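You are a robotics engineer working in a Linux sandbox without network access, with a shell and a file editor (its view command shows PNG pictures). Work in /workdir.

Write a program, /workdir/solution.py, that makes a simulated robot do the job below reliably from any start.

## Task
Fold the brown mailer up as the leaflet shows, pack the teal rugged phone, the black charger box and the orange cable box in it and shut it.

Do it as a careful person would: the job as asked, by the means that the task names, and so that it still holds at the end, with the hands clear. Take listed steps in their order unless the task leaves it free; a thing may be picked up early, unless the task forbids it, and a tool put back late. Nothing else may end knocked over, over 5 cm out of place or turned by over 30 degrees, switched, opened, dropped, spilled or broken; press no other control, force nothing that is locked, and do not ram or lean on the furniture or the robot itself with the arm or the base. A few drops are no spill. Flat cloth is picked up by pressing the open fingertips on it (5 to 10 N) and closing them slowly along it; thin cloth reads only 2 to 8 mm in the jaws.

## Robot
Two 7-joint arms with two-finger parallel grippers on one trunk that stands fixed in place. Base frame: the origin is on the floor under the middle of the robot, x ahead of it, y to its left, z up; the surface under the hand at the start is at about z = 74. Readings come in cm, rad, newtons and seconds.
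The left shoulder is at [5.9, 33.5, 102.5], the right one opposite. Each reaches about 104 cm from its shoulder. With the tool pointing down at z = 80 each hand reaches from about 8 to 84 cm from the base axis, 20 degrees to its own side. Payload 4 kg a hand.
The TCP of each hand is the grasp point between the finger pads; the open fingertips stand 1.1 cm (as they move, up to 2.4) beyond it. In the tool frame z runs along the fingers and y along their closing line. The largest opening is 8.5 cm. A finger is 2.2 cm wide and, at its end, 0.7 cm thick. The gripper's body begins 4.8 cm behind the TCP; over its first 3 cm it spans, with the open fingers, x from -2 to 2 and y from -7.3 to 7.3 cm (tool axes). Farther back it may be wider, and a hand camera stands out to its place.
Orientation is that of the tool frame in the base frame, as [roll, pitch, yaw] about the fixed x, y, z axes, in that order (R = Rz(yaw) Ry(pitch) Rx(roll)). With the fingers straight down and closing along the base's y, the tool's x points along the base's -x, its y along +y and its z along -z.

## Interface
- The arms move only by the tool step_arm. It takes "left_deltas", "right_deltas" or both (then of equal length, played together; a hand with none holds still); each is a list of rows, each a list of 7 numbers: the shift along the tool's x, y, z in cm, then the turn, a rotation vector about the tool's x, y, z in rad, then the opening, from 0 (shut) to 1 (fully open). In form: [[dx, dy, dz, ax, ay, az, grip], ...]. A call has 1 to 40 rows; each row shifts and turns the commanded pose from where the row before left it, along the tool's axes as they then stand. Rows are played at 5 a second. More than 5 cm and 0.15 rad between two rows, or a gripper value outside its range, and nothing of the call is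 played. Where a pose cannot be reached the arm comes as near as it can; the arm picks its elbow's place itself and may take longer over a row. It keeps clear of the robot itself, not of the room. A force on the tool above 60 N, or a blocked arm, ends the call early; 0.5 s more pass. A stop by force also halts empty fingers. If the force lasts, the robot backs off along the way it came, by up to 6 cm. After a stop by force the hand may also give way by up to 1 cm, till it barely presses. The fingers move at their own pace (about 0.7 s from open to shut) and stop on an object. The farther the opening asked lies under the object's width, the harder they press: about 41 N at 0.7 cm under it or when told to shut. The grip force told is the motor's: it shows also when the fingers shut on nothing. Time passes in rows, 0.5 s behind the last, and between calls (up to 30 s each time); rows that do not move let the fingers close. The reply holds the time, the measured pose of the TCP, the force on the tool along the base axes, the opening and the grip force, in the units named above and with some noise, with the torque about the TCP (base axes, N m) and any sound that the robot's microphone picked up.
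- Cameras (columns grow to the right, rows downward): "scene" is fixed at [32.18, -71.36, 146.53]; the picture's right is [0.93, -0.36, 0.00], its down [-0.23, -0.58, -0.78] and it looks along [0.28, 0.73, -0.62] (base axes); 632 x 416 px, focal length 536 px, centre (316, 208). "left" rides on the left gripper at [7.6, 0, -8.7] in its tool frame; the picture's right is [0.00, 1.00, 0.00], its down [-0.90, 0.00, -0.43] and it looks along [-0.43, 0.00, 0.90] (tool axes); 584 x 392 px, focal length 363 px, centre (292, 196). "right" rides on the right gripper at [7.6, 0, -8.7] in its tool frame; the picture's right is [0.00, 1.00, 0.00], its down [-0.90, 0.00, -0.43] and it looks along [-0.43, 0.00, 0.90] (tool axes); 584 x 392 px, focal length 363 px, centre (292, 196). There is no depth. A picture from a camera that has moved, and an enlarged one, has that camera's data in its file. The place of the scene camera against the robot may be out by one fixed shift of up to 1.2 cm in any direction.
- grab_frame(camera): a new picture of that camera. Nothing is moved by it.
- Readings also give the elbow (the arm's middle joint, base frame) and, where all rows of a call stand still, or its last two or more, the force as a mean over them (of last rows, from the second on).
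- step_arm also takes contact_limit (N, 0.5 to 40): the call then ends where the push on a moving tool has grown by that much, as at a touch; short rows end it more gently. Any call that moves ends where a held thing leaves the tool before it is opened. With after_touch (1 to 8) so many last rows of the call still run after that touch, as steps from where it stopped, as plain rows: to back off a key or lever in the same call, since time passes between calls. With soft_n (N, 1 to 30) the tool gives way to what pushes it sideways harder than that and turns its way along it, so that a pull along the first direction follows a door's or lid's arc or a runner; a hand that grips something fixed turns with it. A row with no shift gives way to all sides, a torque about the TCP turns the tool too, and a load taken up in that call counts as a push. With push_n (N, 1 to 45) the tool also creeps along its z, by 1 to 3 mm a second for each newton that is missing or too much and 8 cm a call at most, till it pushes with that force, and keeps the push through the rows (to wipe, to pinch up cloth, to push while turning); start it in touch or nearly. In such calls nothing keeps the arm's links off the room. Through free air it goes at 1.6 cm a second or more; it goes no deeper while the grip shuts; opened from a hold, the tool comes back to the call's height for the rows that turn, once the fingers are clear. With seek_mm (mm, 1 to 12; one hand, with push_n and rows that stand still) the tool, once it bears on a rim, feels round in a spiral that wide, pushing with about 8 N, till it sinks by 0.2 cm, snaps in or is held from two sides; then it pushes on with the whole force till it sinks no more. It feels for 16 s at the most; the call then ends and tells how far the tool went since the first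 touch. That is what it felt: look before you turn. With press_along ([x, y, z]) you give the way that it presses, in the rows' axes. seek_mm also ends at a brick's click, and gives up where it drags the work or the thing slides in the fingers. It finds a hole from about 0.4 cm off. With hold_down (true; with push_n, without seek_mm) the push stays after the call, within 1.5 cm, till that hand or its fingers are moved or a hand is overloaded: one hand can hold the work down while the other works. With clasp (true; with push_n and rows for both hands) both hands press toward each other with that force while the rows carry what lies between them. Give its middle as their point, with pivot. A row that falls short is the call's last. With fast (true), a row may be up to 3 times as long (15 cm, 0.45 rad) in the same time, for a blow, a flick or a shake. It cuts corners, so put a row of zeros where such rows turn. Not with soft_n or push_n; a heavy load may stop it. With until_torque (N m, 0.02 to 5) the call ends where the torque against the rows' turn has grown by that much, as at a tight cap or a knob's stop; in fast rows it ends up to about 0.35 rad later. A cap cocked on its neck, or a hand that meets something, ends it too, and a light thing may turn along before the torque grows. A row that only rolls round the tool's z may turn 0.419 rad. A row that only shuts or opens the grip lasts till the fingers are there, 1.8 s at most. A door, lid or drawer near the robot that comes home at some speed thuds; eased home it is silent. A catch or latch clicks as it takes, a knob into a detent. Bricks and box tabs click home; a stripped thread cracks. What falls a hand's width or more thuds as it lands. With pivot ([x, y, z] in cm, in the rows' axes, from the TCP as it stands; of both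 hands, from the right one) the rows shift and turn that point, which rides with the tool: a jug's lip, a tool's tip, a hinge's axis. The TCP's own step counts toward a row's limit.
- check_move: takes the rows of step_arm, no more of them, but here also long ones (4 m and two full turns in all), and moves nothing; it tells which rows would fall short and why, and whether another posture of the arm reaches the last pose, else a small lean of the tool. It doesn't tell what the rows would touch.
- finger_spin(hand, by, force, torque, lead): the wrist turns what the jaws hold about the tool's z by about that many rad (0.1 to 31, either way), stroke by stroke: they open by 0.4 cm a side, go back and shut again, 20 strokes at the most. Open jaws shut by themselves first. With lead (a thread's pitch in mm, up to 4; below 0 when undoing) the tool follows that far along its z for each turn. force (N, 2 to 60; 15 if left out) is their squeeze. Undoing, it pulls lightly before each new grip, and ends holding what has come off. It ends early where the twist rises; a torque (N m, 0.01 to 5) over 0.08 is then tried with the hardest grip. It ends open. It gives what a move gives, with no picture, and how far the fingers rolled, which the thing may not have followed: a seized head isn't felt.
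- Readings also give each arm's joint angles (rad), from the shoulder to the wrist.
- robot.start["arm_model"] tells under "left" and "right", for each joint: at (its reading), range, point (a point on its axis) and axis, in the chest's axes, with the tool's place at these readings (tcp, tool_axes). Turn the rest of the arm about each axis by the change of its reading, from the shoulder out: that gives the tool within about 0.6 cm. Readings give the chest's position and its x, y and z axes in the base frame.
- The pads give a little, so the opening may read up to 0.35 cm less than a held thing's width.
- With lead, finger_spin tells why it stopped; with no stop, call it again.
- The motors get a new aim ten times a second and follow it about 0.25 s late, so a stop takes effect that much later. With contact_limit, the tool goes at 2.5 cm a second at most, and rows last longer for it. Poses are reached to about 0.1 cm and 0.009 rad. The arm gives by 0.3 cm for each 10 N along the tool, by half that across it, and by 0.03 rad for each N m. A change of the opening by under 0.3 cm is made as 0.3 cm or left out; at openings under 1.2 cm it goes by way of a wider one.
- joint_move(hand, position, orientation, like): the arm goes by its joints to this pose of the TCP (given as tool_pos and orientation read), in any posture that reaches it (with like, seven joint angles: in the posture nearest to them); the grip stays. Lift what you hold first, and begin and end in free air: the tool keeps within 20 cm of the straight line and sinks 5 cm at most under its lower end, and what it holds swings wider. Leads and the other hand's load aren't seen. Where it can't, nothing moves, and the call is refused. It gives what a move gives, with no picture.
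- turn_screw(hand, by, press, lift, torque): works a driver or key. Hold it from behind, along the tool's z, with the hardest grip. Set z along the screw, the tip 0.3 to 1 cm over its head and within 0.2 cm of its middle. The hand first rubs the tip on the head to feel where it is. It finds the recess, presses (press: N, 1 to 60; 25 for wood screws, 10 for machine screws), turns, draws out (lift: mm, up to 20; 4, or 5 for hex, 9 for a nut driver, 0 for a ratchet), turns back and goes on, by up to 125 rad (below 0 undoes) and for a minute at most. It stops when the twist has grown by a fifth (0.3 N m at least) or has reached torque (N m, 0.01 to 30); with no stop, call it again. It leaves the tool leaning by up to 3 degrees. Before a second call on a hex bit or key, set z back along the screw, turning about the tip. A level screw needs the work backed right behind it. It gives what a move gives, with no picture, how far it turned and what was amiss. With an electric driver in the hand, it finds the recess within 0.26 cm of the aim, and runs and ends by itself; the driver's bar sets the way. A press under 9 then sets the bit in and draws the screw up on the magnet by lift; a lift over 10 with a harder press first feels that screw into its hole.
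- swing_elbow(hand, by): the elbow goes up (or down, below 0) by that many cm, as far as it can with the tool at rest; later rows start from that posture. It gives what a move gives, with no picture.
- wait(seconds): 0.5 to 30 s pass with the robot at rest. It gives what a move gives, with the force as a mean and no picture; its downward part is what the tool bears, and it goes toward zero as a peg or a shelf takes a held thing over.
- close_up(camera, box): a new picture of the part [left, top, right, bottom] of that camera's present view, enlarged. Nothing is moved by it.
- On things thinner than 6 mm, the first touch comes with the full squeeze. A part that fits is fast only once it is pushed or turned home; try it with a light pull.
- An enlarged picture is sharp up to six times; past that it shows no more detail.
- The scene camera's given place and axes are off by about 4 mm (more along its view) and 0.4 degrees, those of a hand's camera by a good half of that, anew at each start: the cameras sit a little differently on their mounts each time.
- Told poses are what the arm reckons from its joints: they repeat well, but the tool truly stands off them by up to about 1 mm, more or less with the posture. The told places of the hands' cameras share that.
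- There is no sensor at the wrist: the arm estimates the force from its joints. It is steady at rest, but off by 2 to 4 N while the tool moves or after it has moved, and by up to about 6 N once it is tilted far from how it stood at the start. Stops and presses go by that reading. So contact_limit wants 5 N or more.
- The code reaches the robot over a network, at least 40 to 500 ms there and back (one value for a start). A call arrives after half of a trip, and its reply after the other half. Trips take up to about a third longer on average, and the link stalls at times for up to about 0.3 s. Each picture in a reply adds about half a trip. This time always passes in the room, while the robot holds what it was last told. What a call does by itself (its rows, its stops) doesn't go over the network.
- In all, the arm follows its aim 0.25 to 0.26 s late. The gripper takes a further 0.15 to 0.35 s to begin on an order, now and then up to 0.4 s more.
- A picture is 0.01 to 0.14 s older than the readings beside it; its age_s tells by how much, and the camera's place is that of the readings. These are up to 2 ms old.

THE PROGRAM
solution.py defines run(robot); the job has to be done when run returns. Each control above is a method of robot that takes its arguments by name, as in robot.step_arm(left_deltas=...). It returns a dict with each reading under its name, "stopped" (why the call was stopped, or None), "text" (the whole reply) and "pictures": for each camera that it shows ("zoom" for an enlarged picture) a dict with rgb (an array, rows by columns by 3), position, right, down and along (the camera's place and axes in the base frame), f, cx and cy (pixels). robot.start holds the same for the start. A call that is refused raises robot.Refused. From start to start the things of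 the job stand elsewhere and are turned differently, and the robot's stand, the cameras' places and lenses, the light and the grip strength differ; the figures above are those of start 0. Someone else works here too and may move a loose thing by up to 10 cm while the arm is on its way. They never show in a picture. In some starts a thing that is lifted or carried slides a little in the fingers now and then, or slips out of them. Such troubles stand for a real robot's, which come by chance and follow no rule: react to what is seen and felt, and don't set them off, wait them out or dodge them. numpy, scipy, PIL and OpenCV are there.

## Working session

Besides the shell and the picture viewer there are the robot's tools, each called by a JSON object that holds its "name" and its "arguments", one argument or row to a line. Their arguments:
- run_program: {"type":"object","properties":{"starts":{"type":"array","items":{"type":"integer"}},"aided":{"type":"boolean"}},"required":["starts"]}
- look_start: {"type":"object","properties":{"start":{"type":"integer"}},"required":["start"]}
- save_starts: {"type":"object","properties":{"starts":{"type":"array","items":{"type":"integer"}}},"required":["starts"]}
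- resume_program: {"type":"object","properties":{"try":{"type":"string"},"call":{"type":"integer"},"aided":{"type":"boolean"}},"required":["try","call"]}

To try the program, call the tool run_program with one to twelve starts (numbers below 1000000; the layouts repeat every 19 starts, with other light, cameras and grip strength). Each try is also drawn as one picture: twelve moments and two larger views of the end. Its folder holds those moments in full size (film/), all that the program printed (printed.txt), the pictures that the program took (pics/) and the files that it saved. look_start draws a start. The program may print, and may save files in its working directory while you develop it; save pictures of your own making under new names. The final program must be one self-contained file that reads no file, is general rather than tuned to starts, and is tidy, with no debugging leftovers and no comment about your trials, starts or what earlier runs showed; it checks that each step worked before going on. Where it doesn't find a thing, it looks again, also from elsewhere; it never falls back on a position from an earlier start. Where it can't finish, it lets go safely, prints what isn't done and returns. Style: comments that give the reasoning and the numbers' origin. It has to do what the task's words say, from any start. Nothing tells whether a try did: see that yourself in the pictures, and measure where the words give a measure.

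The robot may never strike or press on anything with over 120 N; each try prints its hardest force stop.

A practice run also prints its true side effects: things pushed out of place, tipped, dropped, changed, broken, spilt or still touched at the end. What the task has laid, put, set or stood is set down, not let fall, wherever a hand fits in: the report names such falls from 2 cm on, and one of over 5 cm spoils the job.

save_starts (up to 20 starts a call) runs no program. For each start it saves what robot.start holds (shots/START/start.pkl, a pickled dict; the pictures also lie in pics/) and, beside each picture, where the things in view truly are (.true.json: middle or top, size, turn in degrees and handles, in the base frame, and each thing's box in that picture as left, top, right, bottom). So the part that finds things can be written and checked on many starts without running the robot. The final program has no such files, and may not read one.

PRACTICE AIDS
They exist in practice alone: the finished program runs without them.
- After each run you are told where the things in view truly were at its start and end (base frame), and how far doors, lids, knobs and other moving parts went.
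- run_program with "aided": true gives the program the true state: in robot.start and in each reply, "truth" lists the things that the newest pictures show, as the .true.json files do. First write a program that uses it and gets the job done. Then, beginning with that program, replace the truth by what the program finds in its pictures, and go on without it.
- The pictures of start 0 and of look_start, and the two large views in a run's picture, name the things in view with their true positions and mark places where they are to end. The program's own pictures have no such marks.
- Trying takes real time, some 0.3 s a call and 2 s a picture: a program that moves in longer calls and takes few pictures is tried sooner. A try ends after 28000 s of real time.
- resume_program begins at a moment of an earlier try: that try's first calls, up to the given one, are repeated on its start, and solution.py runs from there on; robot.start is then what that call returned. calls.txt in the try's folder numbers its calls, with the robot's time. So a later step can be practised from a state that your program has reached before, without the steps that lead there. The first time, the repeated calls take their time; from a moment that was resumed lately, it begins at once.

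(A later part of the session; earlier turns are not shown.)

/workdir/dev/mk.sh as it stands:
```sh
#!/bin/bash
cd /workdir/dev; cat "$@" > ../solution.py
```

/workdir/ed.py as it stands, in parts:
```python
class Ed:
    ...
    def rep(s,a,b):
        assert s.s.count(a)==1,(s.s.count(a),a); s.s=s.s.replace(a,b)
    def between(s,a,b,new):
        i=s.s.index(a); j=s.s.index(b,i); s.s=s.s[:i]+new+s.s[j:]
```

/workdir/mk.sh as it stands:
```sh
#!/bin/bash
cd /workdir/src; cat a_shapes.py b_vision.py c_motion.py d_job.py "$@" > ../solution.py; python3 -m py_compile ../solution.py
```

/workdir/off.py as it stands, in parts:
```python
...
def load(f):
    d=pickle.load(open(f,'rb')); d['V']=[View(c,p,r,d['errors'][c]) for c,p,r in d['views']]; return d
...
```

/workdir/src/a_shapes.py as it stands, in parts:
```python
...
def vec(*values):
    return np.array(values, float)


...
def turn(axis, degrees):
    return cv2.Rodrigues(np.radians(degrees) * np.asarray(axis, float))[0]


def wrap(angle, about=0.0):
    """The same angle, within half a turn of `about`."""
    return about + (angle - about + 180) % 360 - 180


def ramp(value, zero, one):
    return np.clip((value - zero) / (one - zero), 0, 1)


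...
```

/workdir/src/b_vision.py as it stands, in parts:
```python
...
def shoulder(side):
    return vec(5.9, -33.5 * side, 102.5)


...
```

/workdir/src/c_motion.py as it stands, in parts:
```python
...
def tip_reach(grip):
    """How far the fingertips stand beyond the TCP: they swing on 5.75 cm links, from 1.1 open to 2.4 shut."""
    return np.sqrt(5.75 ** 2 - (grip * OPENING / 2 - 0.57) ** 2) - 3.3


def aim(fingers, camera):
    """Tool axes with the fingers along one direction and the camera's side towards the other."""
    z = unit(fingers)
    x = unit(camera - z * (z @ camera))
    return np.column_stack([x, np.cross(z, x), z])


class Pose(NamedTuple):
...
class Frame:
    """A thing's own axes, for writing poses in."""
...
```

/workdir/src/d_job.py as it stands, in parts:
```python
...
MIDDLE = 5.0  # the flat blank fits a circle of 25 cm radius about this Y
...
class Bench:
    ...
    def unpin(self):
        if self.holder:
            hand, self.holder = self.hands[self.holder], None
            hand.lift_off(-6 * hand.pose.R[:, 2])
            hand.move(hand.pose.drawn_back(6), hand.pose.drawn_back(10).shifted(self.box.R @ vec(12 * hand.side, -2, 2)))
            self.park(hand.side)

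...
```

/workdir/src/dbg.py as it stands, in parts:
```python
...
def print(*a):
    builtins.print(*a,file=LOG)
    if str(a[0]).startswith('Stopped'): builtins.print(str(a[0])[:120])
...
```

```bash
cd /workdir && sed -n 430,760p src/d_job.py
```

```text
            self.state[f'{NAME[side]} {name} ear'] = 90
        hand.move(box.tip(vec(22 * side, 0, 16), box.R.T @ hand.pose.R))
        self.park(side)

    def erect_walls(self, s):
        """Creasing the ears leaves the front and back walls leaning out; push them upright."""
        hand, box = self.use(s), self.box
        front, back = aim(vec(-0.15 * s, 0, -1), s * X), aim(vec(-0.7 * s, -0.1, -1), s * X)
        way = [(front, 7, -10.5, 4.5), (front, 7, -6.5, 4.5), (front, 7, -9, 5), (front, 12, -9, 10),
               (back, 19, 0, 13), (back, 18, 15, 13), (back, 12, 15, 13), (back, 12, 8, 13), (back, 12, 5.4, 13),
               (back, 12, 8.5, 13), (back, 19, 8.5, 13), (back, 22, 0, 16)]
        hand.travel(box.tip(vec(16 * s, -11, 13), front), box.tip(vec(7 * s, -11, 9), front))
        hand.move(*[box.tip(vec(x * s, y, z), R) for R, x, y, z in way])
        self.state.update(front=87, back=87)
        self.park(s)

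    def ears_are_in(self, side):
        ears = [f'{NAME[side]} {wall} ear' for wall in ('front', 'back')]
        self.look(choices('front', 85, 75, 65), choices('back', 85, 75, 65), *[choices(ear, 90, 45, 10, -13) for ear in ears],
                  around=True)
        return all(self.angle(ear) > 60 for ear in ears)

    def fold_side_wall(self, side):
        self.link.heard = ''
        self.pin(-side, -3.5 * side, -1)
        # The ears rise into the side wall's way if the front or back wall leans by more than 6 degrees.
        for _ in range(3):
            if min(self.angle('front'), self.angle('back')) < 85:
                self.erect_walls(side)
                self.look(choices('front', 87, 80, 72), choices('back', 87, 80, 72))
        hand, box, out = self.use(side), self.box, side * X
        wall = Crease((FLOOR_X * side, 0, CARD / 2), out)
        R = self.lift_edge(hand, wall.next(0, OUTER + TOP / 2), INNER + TOP / 2, -Y)

        def push(outer, inner, overlap=0.9):
            """A pad behind the flap's end, with its outer strip and the two others bent by these angles."""
            return box.pad(wall.next(outer, OUTER + TOP / 2).at(inner, INNER) + overlap * R[:, 2], R, 0.6, out)

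        # First only stand the flap up, so that it stays in the air, and see that no ear is in its way.
        hand.move(box.pad(vec(23.6 * side, 0, 3), R, 0.6, out), box.pad(vec(23.6 * side, 0, 0.15), R, 0.6, out),
                  push(0, 10), push(0, 20), push(3, 32), push(12, 36), push(25, 36), push(40, 34), push(55, 30, 1.2),
                  push(70, 25, 1.5), push(86, 20, 1.5), push(70, 15, 1.5), push(55, 5, 1.5),
                  box.pad(vec(21 * side, 0, 9), R, 0.6, out), box.pad(vec(22 * side, 0, 13), R, 0.6, out))
        # Then the inner finger rolls its end over and down, while the outer one brings the wall upright.
        R = aim(vec(0, 0.08, -1), -Y)
        way = [(22, 13), (21.5, 7.5), (19, 7.5), (17, 9), (14, 10.5), (10.8, 11), (9.3, 10.7), (7.7, 9.8), (6.5, 8.4),
               (6, 6.9), (6.1, 5.5), (6.3, 4.2), (6.4, 3), (6.4, 1.8), (6.4, 0.7)]
        hand.move(*[box.pad(vec(x * side, -0.3, z), R, 0.73, -out) for x, z in way])
        for grip in (0.5, 0.35, 0.25, 0.17, 0, 0.3):
            hand.move(box.tip(vec(9.5 * side, -0.3, 0.7), R, grip), hold=0.4)
        hand.move(box.tip(vec(9.5 * side, -0.3, 12), R, 0.3))
        # A push on the wall's top snaps its two tabs into the floor's slots.
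        hand.move(box.tip(vec(9.45 * side, -0.5, 12), R), box.tip(vec(9.45 * side, -0.5, WALL_TOP + 1), R))
        hand.lower(1.6)
        for force in (12, 20, 30):
            if 'click' not in self.link.heard:
                hand.press(force)
        hand.lift_off(4 * Z)
        hand.move(box.tip(vec(22 * side, -5, 16), R))
        self.state.update(self.side_wall(side, 90, 90, 90), front=89, back=89)
        self.park(side)

    @staticmethod
    def side_wall(side, *angles):
        return {f'{NAME[side]} {strip}': angle for strip, angle in zip(('outer', 'top', 'inner'), angles)}

    def side_wall_is_locked(self, side):
        self.look([self.side_wall(side, *angles) for angles in ((0, 0, 0), (0, 9, 9), (45, 10, 10), (50, 50, 50), (90, 90, 90))])
        return 'click' in self.link.heard and self.angle(f'{NAME[side]} outer') > 80

    # ---- packing

    def pick(self, item):
        """Take the item from the table, across its width. Returns the hand and its pitch against the item."""
        narrow, wide = item.width / OPENING, min(1.0, (item.width + 2.5) / OPENING)

        def grasp(above):
            place = Frame(state)
            way = np.sign(place.R[:, 1] @ turn(Z, hand.away(place.origin)) @ X)
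            return hand.within_reach(place.tip((item.held_at + above) * Z, aim(-Z, way * Y), narrow))._replace(grip=wide)

        # From here on its place counts as unknown, so that after any mishap it is searched for.
        if not self.items.get(item):
            self.look()
            self.scan([*self.views, self.view('scene')], [item])
        state = self.items.pop(item)
        if not state:
            raise GiveUp(f'the {item.name} was not found')
        hand = self.use(LEFT if state['y'] > self.state['y'] else RIGHT)
        hand.travel(grasp(13))
        self.views = [self.view(hand.name).without(MAILER.solids(self.state))]
        state, agreed = fit(self.views, item, state, reaches=(2.5, 1.5, 0.7, 0.35))
        if agreed < 0.55:
            raise Snag(f'the {item.name} is no longer where it was')
        hand.travel(grasp(0).shifted(4 * Z))
        hand.move(grasp(0), step=0.5, contact_limit=10)
        if hand.pose.p[2] > grasp(0).p[2] + 0.6:
            raise Snag(f'a finger came down on the {item.name}')
        hand.grip((item.width - 1) / OPENING, hold=0.8)
        if abs(hand.width - item.width) > 0.4:
            raise Snag(f'the {item.name} is not in the fingers')
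        hand.load = item
        pitch = np.degrees(np.arcsin(hand.pose.R[2, 0]))
        inward = 3 * unit(self.box.origin - Frame(state).origin)
        hand.move(hand.pose.shifted(3 * Z), hand.pose.shifted(8.5 * Z + inward))
        return hand, pitch

    def pack(self, item, x, y, floor, across):
        """Lay the item at (x, y) on a surface `floor` cm high, lengthwise or across the box."""
        self.unpin()
        hand, pitch = self.pick(item)
        s = hand.side

        def carry(x, y, z):
            R = aim(-Z, -Y if across else s * X) @ turn(Y, pitch)
            return self.box.tip(vec(x, y, z + item.held_at), R, item.width / OPENING)._replace(grip=hand.pose.grip)

        hand.travel(carry(23 * s, -5, 8.5))
        for _ in range(3):
            self.look()
            # It comes in from the front, since the lid's wings still stand out at the back.
            hand.travel(carry(x, -4, 8.5))
            hand.move(carry(x, -1.3, 7.5), carry(x, y, floor + 2.5), hold=0.4)
            hand.lower(3.2, limit=8, step=0.3)
            self.look()
            miss = self.box.local(hand.tip) - vec(x, y, floor + item.held_at)
            if np.linalg.norm(miss[:2]) < 2 and abs(miss[2]) < 1.2:
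                break
            hand.move(hand.pose.shifted((9.5 - hand.tip[2] + TABLE) * Z), step=2)
        else:
            raise Snag(f'the {item.name} would not go into its place')
        hand.load = None
        hand.move(hand.pose.shifted(0.1 * Z)._replace(grip=(item.width + 0.6) / OPENING), hold=0.8)
        hand.move(hand.pose.shifted(5 * Z), step=2)
        hand.move(*[hand.pose.shifted(self.box.R @ way) for way in (vec(0, -1.5, 3), vec(0, -5.5, 5), vec(22 * s, -5.5, 8))])
        self.packed.append(item)
        self.park(s)

    def is_packed(self, item):
        """Whether it was in the fingers until it was seen and felt to lie in its place."""
        self.look()
        return item in self.packed

    # ---- the lid

    def lid_grip(self, side, lid, flap, radius, grip):
        """The tool from above on the flap's middle, `radius` cm from its crease."""
        crease = LID_HINGE.next(lid, LID)
        # The deep grip needs the flap's room between the fingers; the shallow one leans to spare the wrist.
        R = aim(-crease.along(flap) - (0.3 if radius < 0 else 0.55) * side * X, side * X)
        return self.box.tip(crease.at(flap, radius, 0) + 1.5 * side * X, R, grip)

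    @property
    def lid_angle(self):
        return self.angle('back') + self.angle('lid')

    def take_lid(self, side, radius):
        hand = self.use(side)
        grasp = self.lid_grip(side, self.lid_angle, self.angle('flap'), radius, 0.7)
        above = grasp.drawn_back(9 - radius)
        hand.travel(above.shifted(self.box.R @ vec(10 * side, -2, 0)), above)
        hand.move(grasp)
        hand.pinch()
        return hand

    def leave_lid(self, hand):
        hand.grip(0.4, hold=0.4)
        hand.move(hand.pose.drawn_back(9), hand.pose.drawn_back(9).shifted(self.box.R @ vec(12 * hand.side, -2, 0)))
        self.park(hand.side)

    def fold_wing(self, side):
        """The other hand holds the lid by its flap: the packed box would slide at 1 N."""
        holder, hand, box, lid = self.take_lid(-side, -1), self.use(side), self.box, self.lid_angle
        wing = Crease(LID_HINGE.at(lid, 6.5, 0) + WING_X * side * X, side * X, LID_HINGE.normal(lid))
        R = aim(vec(-side, 0.1, -0.7), side * X)

        def push(angle):
            return box.tip(wing.at(angle, 4, CARD / 2 + 0.75 * abs(wing.normal(angle) @ R[:, 1])), R)

        hand.travel(box.tip(wing.at(-25, 12) + 4 * Z, R))
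        hand.move(*map(push, (-35, 0, 20, 40, 60, 80, 100, 120, 135, 148, 160)), hold=4)
        hand.move(*map(push, (148, 135, 115, 95)), push(95).shifted(box.R @ vec(14 * side, 0, 7)))
        self.state[f'{NAME[side]} wing'] = 90
        self.park(side)
        self.leave_lid(holder)

    def wing_is_in(self, side):
        self.look(choices(f'{NAME[side]} wing', 0, 30, 55, 75, 90))
        return self.angle(f'{NAME[side]} wing') > 80

    def pin_wall(self):
        """Hold the packed box down by the top of a side wall, leaning out of the lid's way."""
        s = -self.worker
        hand, R = self.use(s), aim(vec(-0.55 * s, 0, -1), s * X)

        def corner(x, z):
            return self.box.tip(vec(x * s, -1, z) + 1.1 * R[:, 0], R)

        hand.travel(corner(18, 14))
        hand.move(corner(10, 9), corner(9.45, WALL_TOP + 0.8))
        if not hand.lower(1.5):
            raise Snag('the wall was not under the finger')
        hand.hold_down(35)
        self.holder = s
        self.look()
        if np.linalg.norm(self.box.local(hand.tip)[:2] - (9.3 * s, -1)) > 2.5:
            raise Snag('the mailer was not where the finger came down')

    def bend_flap(self):
        """Bend the flap to 75 degrees, of which it keeps 36. The lid leans back meanwhile, to keep it unbent."""
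        if not self.holder:
            self.pin_wall()
        s, lid = self.worker, self.lid_angle
        hand = self.take_lid(s, 2)
        hand.move(*[self.lid_grip(s, lid - flap / 6, flap, 2, 0) for flap in (15, 30, 45, 60, 75)], hold=0.6)
        hand.move(self.lid_grip(s, lid - 4, 55, 2, 0), self.lid_grip(s, lid - 1, 36, 2, 0))
        self.state['flap'] = 36
        self.leave_lid(hand)

    def flap_is_bent(self):
        self.look(choices('flap', 0, 18, 36, 50))
        return self.angle('flap') > 25

    def shut_lid(self):
        """One finger of the open hand bends the flap in while it brings the lid down; the other ends the job."""
        if not self.holder:
            self.pin_wall()
        s, box = self.worker, self.box
        hand, hinge, grip = self.use(s), Crease(LID_HINGE.point - 1.5 * s * X, Y), 0.85
        lid, flap = self.lid_angle, self.angle('flap')

        def axes(slope=0.0):
            return aim(vec(-0.2 * s, slope, -1), s * X)

        def on_flap(lid, flap):
            return hinge.next(lid, LID).at(flap, 3.6)

        def lead(angle):
            """Until the flap is level it is the finger's outer side that touches it."""
            bend = flap + (45 - flap) * (angle - lid) / (148 - lid)
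            return box.pad(on_flap(angle, bend) + 0.75 * ramp(angle + bend, 185, 165) * Y, axes(), grip, -Y)

        def straddle(lid, flap, gap=0.0):
            """The front pad on the flap and the rear fingertip `gap` cm over the lid."""
            front, span = on_flap(lid, flap), grip * OPENING + 0.7
            offset = front - hinge.at(lid, 0, CARD / 2 + gap)
            across = offset @ hinge.normal(lid)
            line = -across * hinge.normal(lid) - np.sqrt(span ** 2 - across ** 2) * hinge.along(lid)
            return box.pad(front, axes(line[2] / line[1]), grip, -Y)

        hand.travel(lead(lid).shifted(box.R @ vec(14 * s, 2, 6)), lead(lid).shifted(box.R @ vec(s, 2, 5)))
        hand.move(lead(lid).shifted(box.R @ vec(0, 1.5, 0)), *map(lead, np.linspace(lid + 7, 148, 8)), step=2.5)
        # At 32 degrees over the box the flap's edge swings in clear of the front wall.
        hand.move(*[box.pad(on_flap(148, bend), axes(), grip, -Y) for bend in (60, 75, 90, 100)],
                  straddle(149, 112, 0.2), straddle(155, 111), straddle(160, 108), step=0.7)
        R = box.R.T @ hand.pose.R
        rear = box.local(hand.pose.p) + R[:, 2] * tip_reach(grip) + R[:, 1] * np.sign(R[1, 1]) * grip * OPENING / 2
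        hand.move(box.pad(rear, R, 1.0, Y), hold=0.4)
        hand.move(*[box.pad(hinge.at(angle, radius), R, 1.0, Y) for angle, radius in ((165, 4.8), (172, 5.6), (177, 6.5), (180, 7))],
                  step=0.5)
        hand.move(hand.pose.shifted(Z), step=0.3)
        hand.move(hand.pose.shifted(4 * Z), step=1)
        # Press it home at its front edge, long enough for its crease to set.
        hand.move(box.tip(vec(0, -4, 12), axes()))
        hand.lower(7, limit=10, step=0.5)
        hand.press(15, seconds=7)
        self.lid_height = hand.tip[2] - TABLE
        hand.move(hand.pose.shifted(2 * Z), step=0.4)
        hand.lift_off(2 * Z)
        hand.move(hand.pose.shifted(box.R @ vec(16 * s, 0, 8)))
        self.state.update(lid=90, flap=90)
        self.park(s)
        self.unpin()

    def lid_is_shut(self):
        self.look(choices('lid', 0, 30, 50, 65, 80, 90))
        return self.angle('lid') > 85

    def steps(self):
        """The leaflet's steps in their order, each with its action and its check."""
        def both(name, action, check, first):
            return [(name.format(NAME[s]), partial(action, s), partial(check, s)) for s in (first, -first)]

        # The three don't fit side by side with room for the fingers, so the boxes go across the phone.
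        on_phone = CARD + PHONE.height
        places = {PHONE: (0, -0.3, CARD, False), CHARGER: (-3.2, 0, on_phone, True), CABLE: (3.2, 0, on_phone, True)}
        return [('folding up the front wall', self.fold_front_wall, self.front_wall_stands),
                ('folding up the back wall', self.fold_back_wall, self.back_wall_stands),
                *both('folding in the {} ears', self.fold_ears, self.ears_are_in, RIGHT),
                *both('locking the {} wall', self.fold_side_wall, self.side_wall_is_locked, LEFT),
                *[(f'packing the {item.name}', partial(self.pack, item, *place), partial(self.is_packed, item))
                  for item, place in places.items()],
                *both('folding in the {} wing', self.fold_wing, self.wing_is_in, RIGHT),
                ('bending the flap', self.bend_flap, self.flap_is_bent),
                ('shutting the lid', self.shut_lid, self.lid_is_shut)]


def run(robot):
    job = Job(robot)
    steps = job.steps()
    try:
        job.survey()
        while steps:
            job.step(*steps[0])
            steps.pop(0)
    except (GiveUp, Snag) as trouble:
        print(f'Stopped: {trouble}. Not done: {", ".join(name for name, _, _ in steps)}.')
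    finally:
        job.clear_hands()
```

```bash
cd /workdir && cat src/dbg.py; cat src/x2.py; cat lg.sh mvf.sh ed.py; ls runs | tail -5; ls runs/039* | head
```

```text
# ---- dev only
import pickle,os,time
np.set_printoptions(precision=2,suppress=True,linewidth=220)
import builtins,sys,traceback
LOG=open('log.txt','w',buffering=1)
def print(*a):
    builtins.print(*a,file=LOG)
    if str(a[0]).startswith('Stopped'): builtins.print(str(a[0])[:120])
TR={}; FRESH=set(); JOB=[]; NV=[0]
_call=Link.call
def call(self,control,**k):
    r=_call(self,control,**k); self.n=getattr(self,'n',0)+1
    if 'truth' in r:
        FRESH.clear()
        for t in r['truth']: TR[t['name']]=t; FRESH.add(t['name']); t['n']=self.n
    if control in('step_arm','joint_move'):
        f=sys._getframe(1); w=[]
        while f:
            if f.f_code.co_name not in('play','move','travel','call','<lambda>','step','run') and 'solution' in f.f_code.co_filename: w.append(f.f_code.co_name)
            f=f.f_back
        B=JOB[0].box; o=''
        for h in JOB[0].hands.values():
            if h.name+'_deltas' in k or k.get('hand')==h.name or JOB[0].holder==h.side: o+=f" {h.name[0].upper()}{B.local(h.tip).round(1)} F{(B.R.T@vec(*r[h.name+'_ft_force'])).round(0)} w{h.width:.2f}"
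        print(f"   . {self.n} t{r['t']:.0f} {'<'.join(w[:2])}{o}",(r['stopped'] or '')[:12])
    notes=[l[:130] for l in r.get('text','').split('\n') if any(w in l for w in('reach','leant','stopped')) and 'as much as' not in l and 'hardest' not in l]
    if notes: print('   NOTE',self.n,notes)
    if r.get('heard'): print('   heard',self.n,r['heard'])
    return r
Link.call=call
TN={'front':'front wall','back':'back wall','lid':'lid','flap':'tuck flap'}
for _s in('left','right'): TN.update({f'{_s} outer':f'{_s} outer wall',f'{_s} top':f'{_s} wall top',f'{_s} inner':f'{_s} inner wall',f'{_s} front ear':f'{_s} front ear',f'{_s} back ear':f'{_s} back ear',f'{_s} wing':f'{_s} lid wing'})
_vi=View.__init__
def vi(self,camera,picture,read,error):
    _vi(self,camera,picture,read,error); self.raw=(camera,picture,{k:v for k,v in read.items() if k not in('pictures','truth')})
View.__init__=vi
def short(n): return ''.join(w[0] for w in n.split()) if ' ' in n else n
def report(job,tag,extra=''):
    s=job.state; n=job.link.n; m=TR.get('brown mailer'); o=f"#{n} t{job.link.read['t']:.0f} {tag} ({s['x']:.1f} {s['y']:.1f} {s['yaw']:.0f})"
    if m and n-m['n']<6: o+=f" err {s['x']-m['centre'][0]:.1f} {s['y']-m['centre'][1]:.1f} {wrap(s['yaw']-m['yaw']):.0f}"
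    last=job.__dict__.setdefault('_last',{})
    for k,v in TN.items():
        t=TR.get('brown mailer '+v); t=t['now'] if t and n-t['n']<6 else None; e=s.get(k,0); le,lt=last.get(k,(0,0))
        if abs(e-le)>3 or (t is not None and abs(t-lt)>2):
            o+=f" {short(k)}={e:.0f}"+('' if t is None else f"/{t:.0f}"); last[k]=(e,lt if t is None else t)
    print(o,extra)
def dump(job,tag,views,**k):
    NV[0]+=1
    pickle.dump(dict(tag=tag,views=[v.raw for v in views],errors=job.errors,state=dict(job.state),edge=job.edge,truth=dict(TR),n=job.link.n,**k),open(f'look{NV[0]:02d}.pkl','wb'))
_ex=Bench.explain; AG=[0]
def ex(*a,**k):
    r=_ex(*a,**k); AG[0]=max(AG[0],r[1]); return r
Bench.explain=ex
_look=Bench.look
def look(self,*g,**k):
    before=dict(self.state); AG[0]=0
    try: _look(self,*g,**k)
    finally: dump(self,'look',self.views,before=before,guesses=g); report(self,'look',f'q{AG[0]:.2f}')
Bench.look=look
_spot=Bench.spot_item
def spot(self,views,item):
    r=_spot(self,views,item); t=TR.get(item.name)
    if item is CHARGER or not r: dump(self,'item',views,item=item.name)
    print('  ',item.name[:6],r and np.round([r['x'],r['y'],r['yaw']],1),r and t and np.round([r['x']-t['centre'][0],r['y']-t['centre'][1],wrap(2*(r['yaw']-t['yaw']))/2],1)); return r
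Bench.spot_item=spot
_survey=Bench.survey
def survey(self):
    try: _survey(self)
    finally: dump(self,'survey',self.views); report(self,'survey',self.edge and np.round(self.edge,1))
Bench.survey=survey

_mv=Hand.move
def mv(self,*a,**k):
    r=_mv(self,*a,**k)
    if k.get('hold',0)>=2 and 'truth' in self.link.robot.start:
        JOB[0].close_view(JOB[0].box.origin+4*Z,40); print('   HOLD',*[f"{short(k)}={TR['brown mailer '+v]['now']:.0f}" for k,v in TN.items() if 'brown mailer '+v in FRESH and abs(TR['brown mailer '+v]['now'])>2])
    return r
Hand.move=mv
_run=run
def run(robot):
    try: _run(robot)
    except Exception: print(traceback.format_exc()[-700:]); builtins.print('FAILED',repr(sys.exc_info()[1]))
_ji=Job.__init__
def ji(self,robot): JOB.append(self); _ji(self,robot)
Job.__init__=ji


def run(robot):
    job=Job(robot); job.survey(); H=job.hands
    def true():
        job.close_view(job.box.origin,90); job.view('left'); m=TR['brown mailer']; return dict(x=m['centre'][0],y=m['centre'][1],yaw=m['yaw'])
    sg=1 if job.state['yaw']<-90 else -1
    for name,lean,cam,pre,rate in (('now',.18,.5,.5,3),('pitch',.18,0,.5,3),('deep',.18,.5,1.1,3),('vert',0,0,.5,3),('slow',.18,.5,.5,1),('pitchdeep',.18,0,1.1,3)):
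        job.state.update(true()); s0=dict(job.state); n=int(24/rate)
        S=[{**s0,'yaw':s0['yaw']+sg*rate*i} for i in range(n+1)]; rows={}
        for side,hand in H.items():
            job.use(side); R=aim(vec(0,lean*side,-1),vec(cam,-side,0)); spot=vec(19.5*side,0,0)
            path=[Pose(Frame(s).origin+Frame(s).R@spot-R[:,2]*tip_reach(0),R,0.) for s in S]
            hand.travel(path[0].shifted(3*Z)); hand.move(path[0].shifted(1.4*Z)); hand.lower(1.5)
            h=(hand.pose.p-path[0].p)[2]-pre; rows[side]=[p.shifted(h*Z) for p in path]
        for a,b in((0,1),(1,n//2+1),(n//2+1,n+1)):
            job.link.call('step_arm',**H[LEFT].rows(rows[LEFT][a:b]),**H[RIGHT].rows(rows[RIGHT][a:b]))
            for s in H: H[s].pose=rows[s][b-1]
            t=true(); F=Frame(t)
            print('X',name,sg*rate*(b-1),round(t['yaw']-s0['yaw']),*[f"{F.local(h.tip).round(1)} F{(F.R.T@h.force).round(0)}" for h in H.values()])
        for h in H.values(): h.lift_off(3*Z)
        sg=-sg
#!/bin/bash
# lg.sh run start [from] : the log without the move lines
grep -v '^   \. \|HOLD\|NOTE' runs/$1_start$2/log.txt | tail -n +${3:-1} | cut -c1-${4:-150}
mv_ () 
{ 
    awk -v a=$3 -v b=$4 '$1=="." && $2>=a && $2<=b' runs/$1_start$2/log.txt | cut -c6-150 | sed 's/mv<//; s/stopped in r/STOP/; s/\.\([] ]\)/\1/g; s/  */ /g'
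}
class Ed:
    def __init__(s,n): s.p=f'/workdir/src/{n}.py' if '/' not in n else n; s.s=open(s.p).read()
    def __enter__(s): return s
    def __exit__(s,t,*a):
        if t is None: open(s.p,'w').write(s.s)
    def rep(s,a,b):
        assert s.s.count(a)==1,(s.s.count(a),a); s.s=s.s.replace(a,b)
    def between(s,a,b,new):
        i=s.s.index(a); j=s.s.index(b,i); s.s=s.s[:i]+new+s.s[j:]
038_start2
038_start3
038_start4
038_start5
039_start0
calls.txt
film
film.png
log.txt
look01.pkl
look02.pkl
pics
printed.txt
solution.py
```

```bash
cd /workdir && grep '^X' runs/039_start0/log.txt | cut -c1-170; python3 - <<'E'
import pickle
L=pickle.load(open('layouts.pkl','rb'))
print(type(L))
for k in (L if isinstance(L,dict) else range(len(L))):
    print(k,str(L[k])[:330])
E
```

```text
X now 0 0 [-19.5  -0.    0.4] F[-1. -3.  8.] [19.5  0.1  0.4] F[ 2. -0. 12.]
X now 12 5 [-19.3  -2.2   0.4] F[-1.  5.  6.] [19.3  1.9  0.4] F[ 2. -6. 11.]
X now 24 12 [-19.2  -3.9   0.4] F[-2.  4.  8.] [19.1  3.5  0.4] F[ 3. -6. 12.]
X pitch 0 0 [-19.4   0.    0.4] F[ 2. -1.  8.] [19.5 -0.1  0.4] F[ 2. -4. 13.]
X pitch -12 -5 [-19.4   2.2   0.4] F[-2. -5.  8.] [19.3 -1.9  0.4] F[3. 5. 9.]
X pitch -24 -11 [-19.    4.4   0.4] F[-1. -3.  8.] [19.1 -3.8  0.4] F[ 3.  6. 10.]
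X deep 0 0 [-19.4  -0.    0.4] F[ 1. -8. 21.] [19.5  0.   0.4] F[ 3. -5. 26.]
X deep 12 5 [-19.5  -1.7   0.4] F[-0.  7. 14.] [19.2  1.6  0.4] F[  2. -12.  26.]
X deep 24 11 [-19.2  -4.    0.4] F[-2.  7. 17.] [18.9  3.5  0.4] F[  2. -12.  23.]
X vert 0 0 [-19.5   0.    0.2] F[-0. -2. 10.] [19.5  0.   0.2] F[ 0. -2. 11.]
X vert -12 -6 [-19.3   1.9   0.2] F[ 0. -5. 10.] [19.4 -1.6  0.3] F[1. 4. 8.]
X vert -24 -12 [-18.9   4.1   0.2] F[-1. -4.  9.] [19.3 -3.5  0.2] F[ 3.  3. 10.]
X slow 0 0 [-19.6  -0.    0.4] F[-1. -2.  8.] [19.5 -0.1  0.4] F[ 1. -3. 13.]
X slow 12 6 [-19.4  -1.9   0.4] F[1. 4. 6.] [19.3  1.6  0.4] F[ 1. -7. 13.]
X slow 24 12 [-19.2  -4.    0.4] F[-0.  4.  8.] [19.   3.5  0.4] F[ 1. -5. 11.]
X pitchdeep 0 0 [-19.5  -0.1   0.4] F[ 0. -8. 21.] [19.5 -0.   0.4] F[ 4. -5. 22.]
X pitchdeep -12 -5 [-19.5   2.    0.4] F[-2. -9. 22.] [19.4 -1.6  0.4] F[ 3.  8. 20.]
X pitchdeep -24 -12 [-19.2   3.8   0.4] F[-2. -6. 18.] [19.2 -3.4  0.4] F[ 5.  8. 20.]
<class 'list'>
0 (48.4, 2.3, -109.0, 35.25, [(77.9, 25.4, 133.0), (59.0, -28.4, 136.0), (76.9, -34.6, 169.0)])
1 (49.4, -5.8, -114.0, 35.75, [(68.6, 33.0, -16.0), (59.5, -36.5, 8.0), (70.3, -32.5, 138.0)])
2 (35.5, -2.2, -93.0, 22.0, [(73.1, 35.0, 6.0), (39.4, -37.4, -51.0), (56.8, -26.6, 56.0)])
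3 (32.3, -7.0, -76.0, None, [(49.4, 30.5, -115.0), (27.3, -34.7, -48.0), (48.3, -31.3, 109.0)])
4 (49.2, -2.1, -118.0, None, [(64.2, 30.6, -146.0), (50.2, -24.9, -96.0), (62.3, -44.0, -169.0)])
5 (56.8, -4.0, -19.0, 34.75, [(71.0, 39.4, -7.0), (43.0, -28.7, -146.0), (68.9, -30.6, 180.0)])
6 (33.1, -10.2, -89.0, None, [(54.7, 18.4, -168.0), (46.8, -47.7, 167.0), (59.0, -35.0, 147.0)])
7 (42.7, -8.1, -71.0, 24.5, [(41.2, 28.7, 176.0), (45.3, -39.8, -149.0), (69.4, -39.6, 149.0)])
8 (40.3, 2.3, -84.0, None, [(67.1, 31.0, 102.0), (60.1, -19.8, 25.0), (55.7, -29.5, -41.0)])
9 (47.4, -10.9, -92.0, None, [(56.3, 19.6, 109.0), (47.7, -40.0, -133.0), (65.4, -34.6, -19.0)])
10 (52.5, 14.4, 150.0, None, [(65.9, 36.0, 46.0), (69.8, -15.9, -175.0), (43.6, -23.2, -140.0)])
11 (42.1, -6.5, -112.0, None, [(58.3, 23.7, -68.0), (45.4, -41.9, 58.0), (58.8, -32.8, 110.0)])
12 (60.1, -0.2, 133.0, 31.5, [(57.9, 33.8, -49.0), (40.7, -30.0, 83.0), (65.6, -31.0, -25.0)])
13 (36.8, 3.5, -59.0, 20.75, [(50.8, 36.2, -143.0), (36.8, -23.7, -104.0), (47.7, -25.6, -37.0)])
14 (48.8, -16.0, -87.0, 30.5, [(63.7, 30.4, -93.0), (36.1, -42.6, 18.0), (62.0, -43.0, 86.0)])
15 (50.4, -9.8, -80.0, 34.5, [(71.5, 22.2, 55.0), (63.6, -29.6, 8.0), (41.5, -34.6, 26.0)])
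16 (41.4, 8.6, -98.0, 25.5, [(56.2, 34.4, -107.0), (65.7, -16.9, -84.0), (37.8, -25.9, 179.0)])
17 (42.5, -5.8, -86.0, 25.5, [(55.8, 17.8, 27.0), (63.3, -24.7, 176.0), (49.5, -37.5, 96.0)])
18 (35.4, 1.9, -77.0, 25.25, [(60.3, 32.4, 148.0), (62.4, -15.3, 9.0), (41.7, -25.7, -85.0)])
```

```bash
cd /workdir && for s in 0 2 3 5 10 12; do echo == $s; ./lg.sh 038 $s | grep -m8 'survey\|look' | cut -c1-70; done; . ./mvf.sh; mv_ 038 12 20 62 | head -50
```

```text
== 0
#13 t39 survey (48.4 2.3 -109) err -0.0 0.0 -0 [35.5  0. ]
#29 t68 look (50.0 1.9 -99) err -0.0 -0.1 -0 q0.97
#45 t94 look (50.8 1.9 -95) err -0.0 -0.0 -0 q0.98
#51 t102 look (50.8 1.9 -95) err -0.0 0.0 -0 q0.97
#64 t138 look (51.2 1.8 -94) err -0.1 0.1 -0 front=7/5 lfe=-13/0 rfe=-
#77 t174 look (51.4 1.7 -94) err -0.1 -0.0 0 front=87/88 lfe=-13/-17 r
#99 t216 look (51.6 3.0 -91) err -0.1 0.0 -0 rfe=-13/-17 rbe=0/43 q0.8
#105 t222 look (51.6 3.0 -91) err -0.1 0.0 -0 q0.87
== 2
#13 t39 survey (35.6 -2.3 -93) err 0.1 -0.1 0 [25.5  0. ]
#29 t66 look (39.4 -0.8 -91) err 0.1 -0.1 -0 q0.97
#45 t91 look (40.7 -0.3 -91) err 0.1 -0.1 0 q0.96
#51 t98 look (40.6 -0.4 -91) err 0.0 -0.2 0 q0.95
#64 t134 look (41.1 -0.6 -89) err -0.0 -0.2 1 front=88/86 lfe=-13/-12 
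#86 t186 look (41.1 -0.8 -88) err 0.1 -0.1 0 back=85/85 lbe=-13/-14 rf
#102 t211 look (46.1 2.6 -89) err 0.1 -0.1 0 back=81 q0.90
#108 t218 look (46.1 2.7 -89) err 0.1 -0.0 -0 back=82/81 q0.95
== 3
#13 t34 survey (32.2 -7.1 -76) err -0.1 -0.1 -0 [20.5  0. ]
#29 t63 look (34.8 -1.9 -85) err -0.1 -0.2 0 q0.99
#45 t90 look (35.9 -0.5 -88) err -0.1 -0.2 0 q0.98
#51 t97 look (35.9 -0.5 -88) err -0.1 -0.1 0 q0.99
#64 t136 look (36.3 -0.6 -86) err -0.1 -0.1 -0 front=88/88 lfe=-13/-16
#86 t191 look (36.2 -0.7 -86) err -0.2 -0.2 -0 back=83/83 lbe=-13/-13 
#102 t220 look (42.9 -0.1 -88) err -0.1 -0.2 -0 q0.87
#118 t246 look (45.2 0.0 -89) err -0.1 -0.2 -0 back=80 q0.91
== 5
#13 t41 survey (56.7 -3.9 -18) err -0.1 0.1 1 [35.5  0. ]
#29 t76 look (53.2 -3.4 -67) err -0.1 0.1 0 q0.98
#45 t106 look (52.2 -1.1 -80) err -0.1 0.1 0 q0.98
#61 t134 look (51.9 -0.4 -85) err -0.1 0.1 -0 q0.99
#67 t142 look (51.9 -0.4 -85) err -0.1 0.1 -0 q0.98
#80 t182 look (52.5 -0.5 -84) err -0.1 0.1 -0 lfe=-13/0 rfe=-13/0 q0.8
#93 t221 look (52.7 -0.6 -84) err -0.1 0.1 0 front=87/87 lfe=-13/-14 r
#102 t232 look (52.7 -0.6 -84) err -0.1 0.1 0 rfe=-13/-14 q0.96
== 10
#13 t43 survey (52.6 14.4 150) err 0.1 0.0 -0 [30.5  0. ]
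#29 t80 look (49.7 12.5 -165) err 0.0 -0.1 -1 q0.99
#45 t116 look (47.4 9.5 -114) err 0.0 0.1 -0 q0.97
#61 t149 look (47.1 7.0 -101) err 0.1 -0.1 0 q0.99
#77 t178 look (47.0 6.4 -95) err 0.1 0.0 -0 q0.99
#83 t188 look (46.9 6.5 -96) err 0.0 0.1 -1 q0.98
#96 t229 look (47.4 6.3 -95) err 0.0 -0.0 0 lfe=-13/0 rfe=-13/0 q0.89
#109 t269 look (47.7 6.2 -94) err 0.1 -0.0 0 front=87/87 lfe=-13/-12 r
== 12
#13 t43 survey (60.0 -0.2 133) err -0.1 0.0 0 [30.5  0. ]
#29 t82 look (56.1 4.6 -182) err -0.2 0.0 0 q0.98
#45 t120 look (55.7 6.1 -144) err -0.1 0.1 0 q0.99
#61 t158 look (48.4 3.2 -106) err -0.1 0.1 -0 q0.98
#77 t189 look (47.5 1.1 -97) err -0.2 0.1 -0 q0.98
#93 t220 look (47.2 0.4 -94) err -0.2 -0.0 0 q0.97
#99 t230 look (47.3 0.4 -94) err -0.1 0.0 0 q0.96
#112 t271 look (47.6 0.3 -93) err -0.2 0.0 -0 lfe=-13/0 rfe=-13/0 q0.8
20 t67 slide_to<square_up L[22.1 13.8 0.4] F[ 3 -6 10] w0.00 R[-14.3 11.5 0.4] F[ 3 6 10] w0.00 
21 t69 slide_to L[ 9.5 -12.9 15.9] F[-1 0 0] w0.00 
22 t72 slide_to R[ 2.3 30.4 15.8] F[ 0 -2 -1] w0.00 
23 t75 jump<park L[-13.8 -25.4 23.8] F[-0 1 0] w0.00 
24 t77 grip L[-14.1 -25.9 25 ] F[-0 1 0] w8.51 
25 t79 jump<park R[13.7 25.4 23.8] F[1 0 0] w0.00 
26 t82 grip R[14 25.9 25 ] F[ 0 -0 -1] w8.51 
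30 t89 slide_to L[-12.1 -8.5 6.1] F[ 1 0 -0] w0.00 
31 t90 slide_to L[-12 -8.4 1.4] F[ 0 -1 1] w0.00 
32 t93 lower L[-11.9 -8.5 0.4] F[ 2 -1 1] w0.00 STOP
33 t96 slide_to R[11.4 19 6.1] F[ 0 -0 0] w0.00 
34 t98 slide_to R[11.3 19 1.5] F[-0 -0 0] w0.00 
35 t100 lower R[11.3 19.1 0.4] F[ 1 -0 1] w0.00 STOP
36 t107 slide_to<square_up L[ 14.3 -10.4 0.2] F[-2 -2 5] w0.00 R[-6.1 19.5 0.4] F[3 3 9] w0.00 
37 t110 slide_to L[-16.8 -9.8 15.9] F[-0 -1 0] w0.00 
38 t112 slide_to R[16.2 20.5 15.9] F[-1 -0 -1] w0.00 
39 t114 jump<park L[-27.7 -8.2 23.9] F[-0 -1 1] w0.00 
40 t116 grip L[-28.3 -8.4 25 ] F[-0 -1 1] w8.51 
41 t118 jump<park R[27.7 8.2 23.9] F[-1 -0 -1] w0.00 
42 t120 grip R[28.2 8.4 25 ] F[-1 0 -0] w8.51 
46 t127 slide_to L[-19.4 0.1 6 ] F[-1 -1 0] w0.00 
47 t128 slide_to L[-19.6 0 1.4] F[-0 -1 2] w0.00 
48 t131 lower L[-19.6 0 0.4] F[ 0 -0 1] w0.00 STOP
49 t134 slide_to R[11.3 19 6 ] F[-0 -0 -1] w0.00 
50 t136 slide_to R[11.3 19 1.4] F[ 0 -0 1] w0.00 
51 t138 lower R[11.4 19 0.5] F[ 1 -0 2] w0.00 STOP
52 t145 slide_to<square_up L[ -0.9 -16 0.3] F[-4 1 8] w0.00 R[ 2.3 20.1 0.4] F[4 1 8] w0.00 
53 t147 slide_to L[-24.6 0.3 15.9] F[-2 1 0] w0.00 
54 t149 slide_to R[16.3 19.1 16 ] F[-1 -2 -0] w0.00 
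55 t151 jump<park L[-28.8 0 23.9] F[-0 -0 1] w0.00 
56 t153 grip L[-29.4 -0 25 ] F[-0 -0 1] w8.51 
57 t156 jump<park R[28.9 -0.1 23.8] F[-1 1 -0] w0.00 
58 t158 grip R[29.5 -0 25 ] F[-1 1 -0] w8.47 
62 t163 slide_to L[-19.5 -0 5.9] F[ 0 -0 -0] w0.00 
```

```bash
cd /workdir && python3 - <<'E'
from ed import Ed
with Ed('d_job') as e:
    e.between('''        """Slide the mailer under a fingertip of each hand''','''        # The table rubs at the pressed panel''','''        """Slide the mailer under a fingertip of each hand."""
        self.unpin()
        # The hands keep to their own sides through a turn of 75 degrees; more takes another stroke.
        angle = np.clip(wrap(goal['yaw'] - self.state['yaw']), -75, 75)
        start, end = (Frame(state).origin + MIDDLE * Frame(state).R[:, 1] for state in (self.state, goal))
        # The tips grip little better than the table, so the card follows only 0.6 of their way.
        # They start early and end late to make up for it, by the 2 cm that the panels have room for.
        way = abs(angle) / 3 + np.linalg.norm(end - start)
        lead, states = min(0.3, 2 / way), []
        for t in np.linspace(-lead, 1 + lead, int(min(34, way)) + 6):
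            # A wide turn is made mostly at the goal, where there is room for it.
            turned, shifted = (t * abs(t), min(1, 2 * t)) if abs(angle) > 40 else (t, t)
            yaw = self.state['yaw'] + angle * turned
            x, y, _ = start + (end - start) * shifted - MIDDLE * turn(Z, yaw)[:, 1]
            states.append({'x': x, 'y': y, 'yaw': yaw})
''')
    e.rep("        self.state.update(states[-1])\n","        self.state.update(states[-1 - len(states) // 4])\n")
    e.rep("check, 5)","check, 9)")
E
./mk.sh dbg.py && timeout 550 python3 dry.py 0 5 7 12 14 2>&1 | tail -30
```

```text
== 0
  call 52 ['fold_back_wall:399']: ['low 1.2']
== 5
  call 16 ['slide_to:271', 'square_up:296']: ['SHORT 0.064', 'right j4 0.00 q[ 0.2  1.3 -0.4  0.3  0.2  1.5 -1.4] wrist [ 76. -16. 113.] box [57. -4. 74.]']
  call 65 ['fold_back_wall:399']: ['low 1.2']
== 7
== 12
== 14
```

```bash
cd /workdir && python3 - <<'E'
from ed import Ed
with Ed('d_job') as e:
    e.rep("""            # Near the robot they lean more, which gives the wrist room before the shoulder.
            nearest = min((Frame(state).origin + Frame(state).R @ spot)[0] for state in states)
            R = aim(vec(-0.4 * ramp(nearest, 38, 22), 0.18 * side, -1), vec(0.5, -side, 0))
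            path = [Pose(Frame(state).origin + Frame(state).R @ spot - R[:, 2] * tip_reach(0), R, 0.0) for state in states]
""","""            # Near the robot and far from it they lean more, which keeps the wrist within the arm's span.
            tips = np.array([Frame(state).origin + Frame(state).R @ spot for state in states])
            pitch = 0.3 * ramp(tips[:, 0].max(), 68, 80) - 0.4 * ramp(tips[:, 0].min(), 38, 22)
            R = aim(vec(pitch, 0.18 * side, -1), vec(0.5, -side, 0))
            path = [Pose(tip - R[:, 2] * tip_reach(0), R, 0.0) for tip in tips]
""")
    e.rep("        self.state.update(states[-1 - len(states) // 4])\n","        self.state.update(states[len(states) * 3 // 4])  # a guess, for the next look to start from\n")
E
./mk.sh dbg.py && timeout 550 python3 dry.py 5 10 11 15 17 18 8 2>&1 | tail -30
```

```text
== 5
  call 65 ['fold_back_wall:400']: ['low 1.2']
== 10
  call 257 ['leave_lid:602', 'bend_flap:652']: ['jump 0.7']
== 11
== 15
== 17
== 18
== 8
  call 187 ['pack:552']: ['card 0.8']
```

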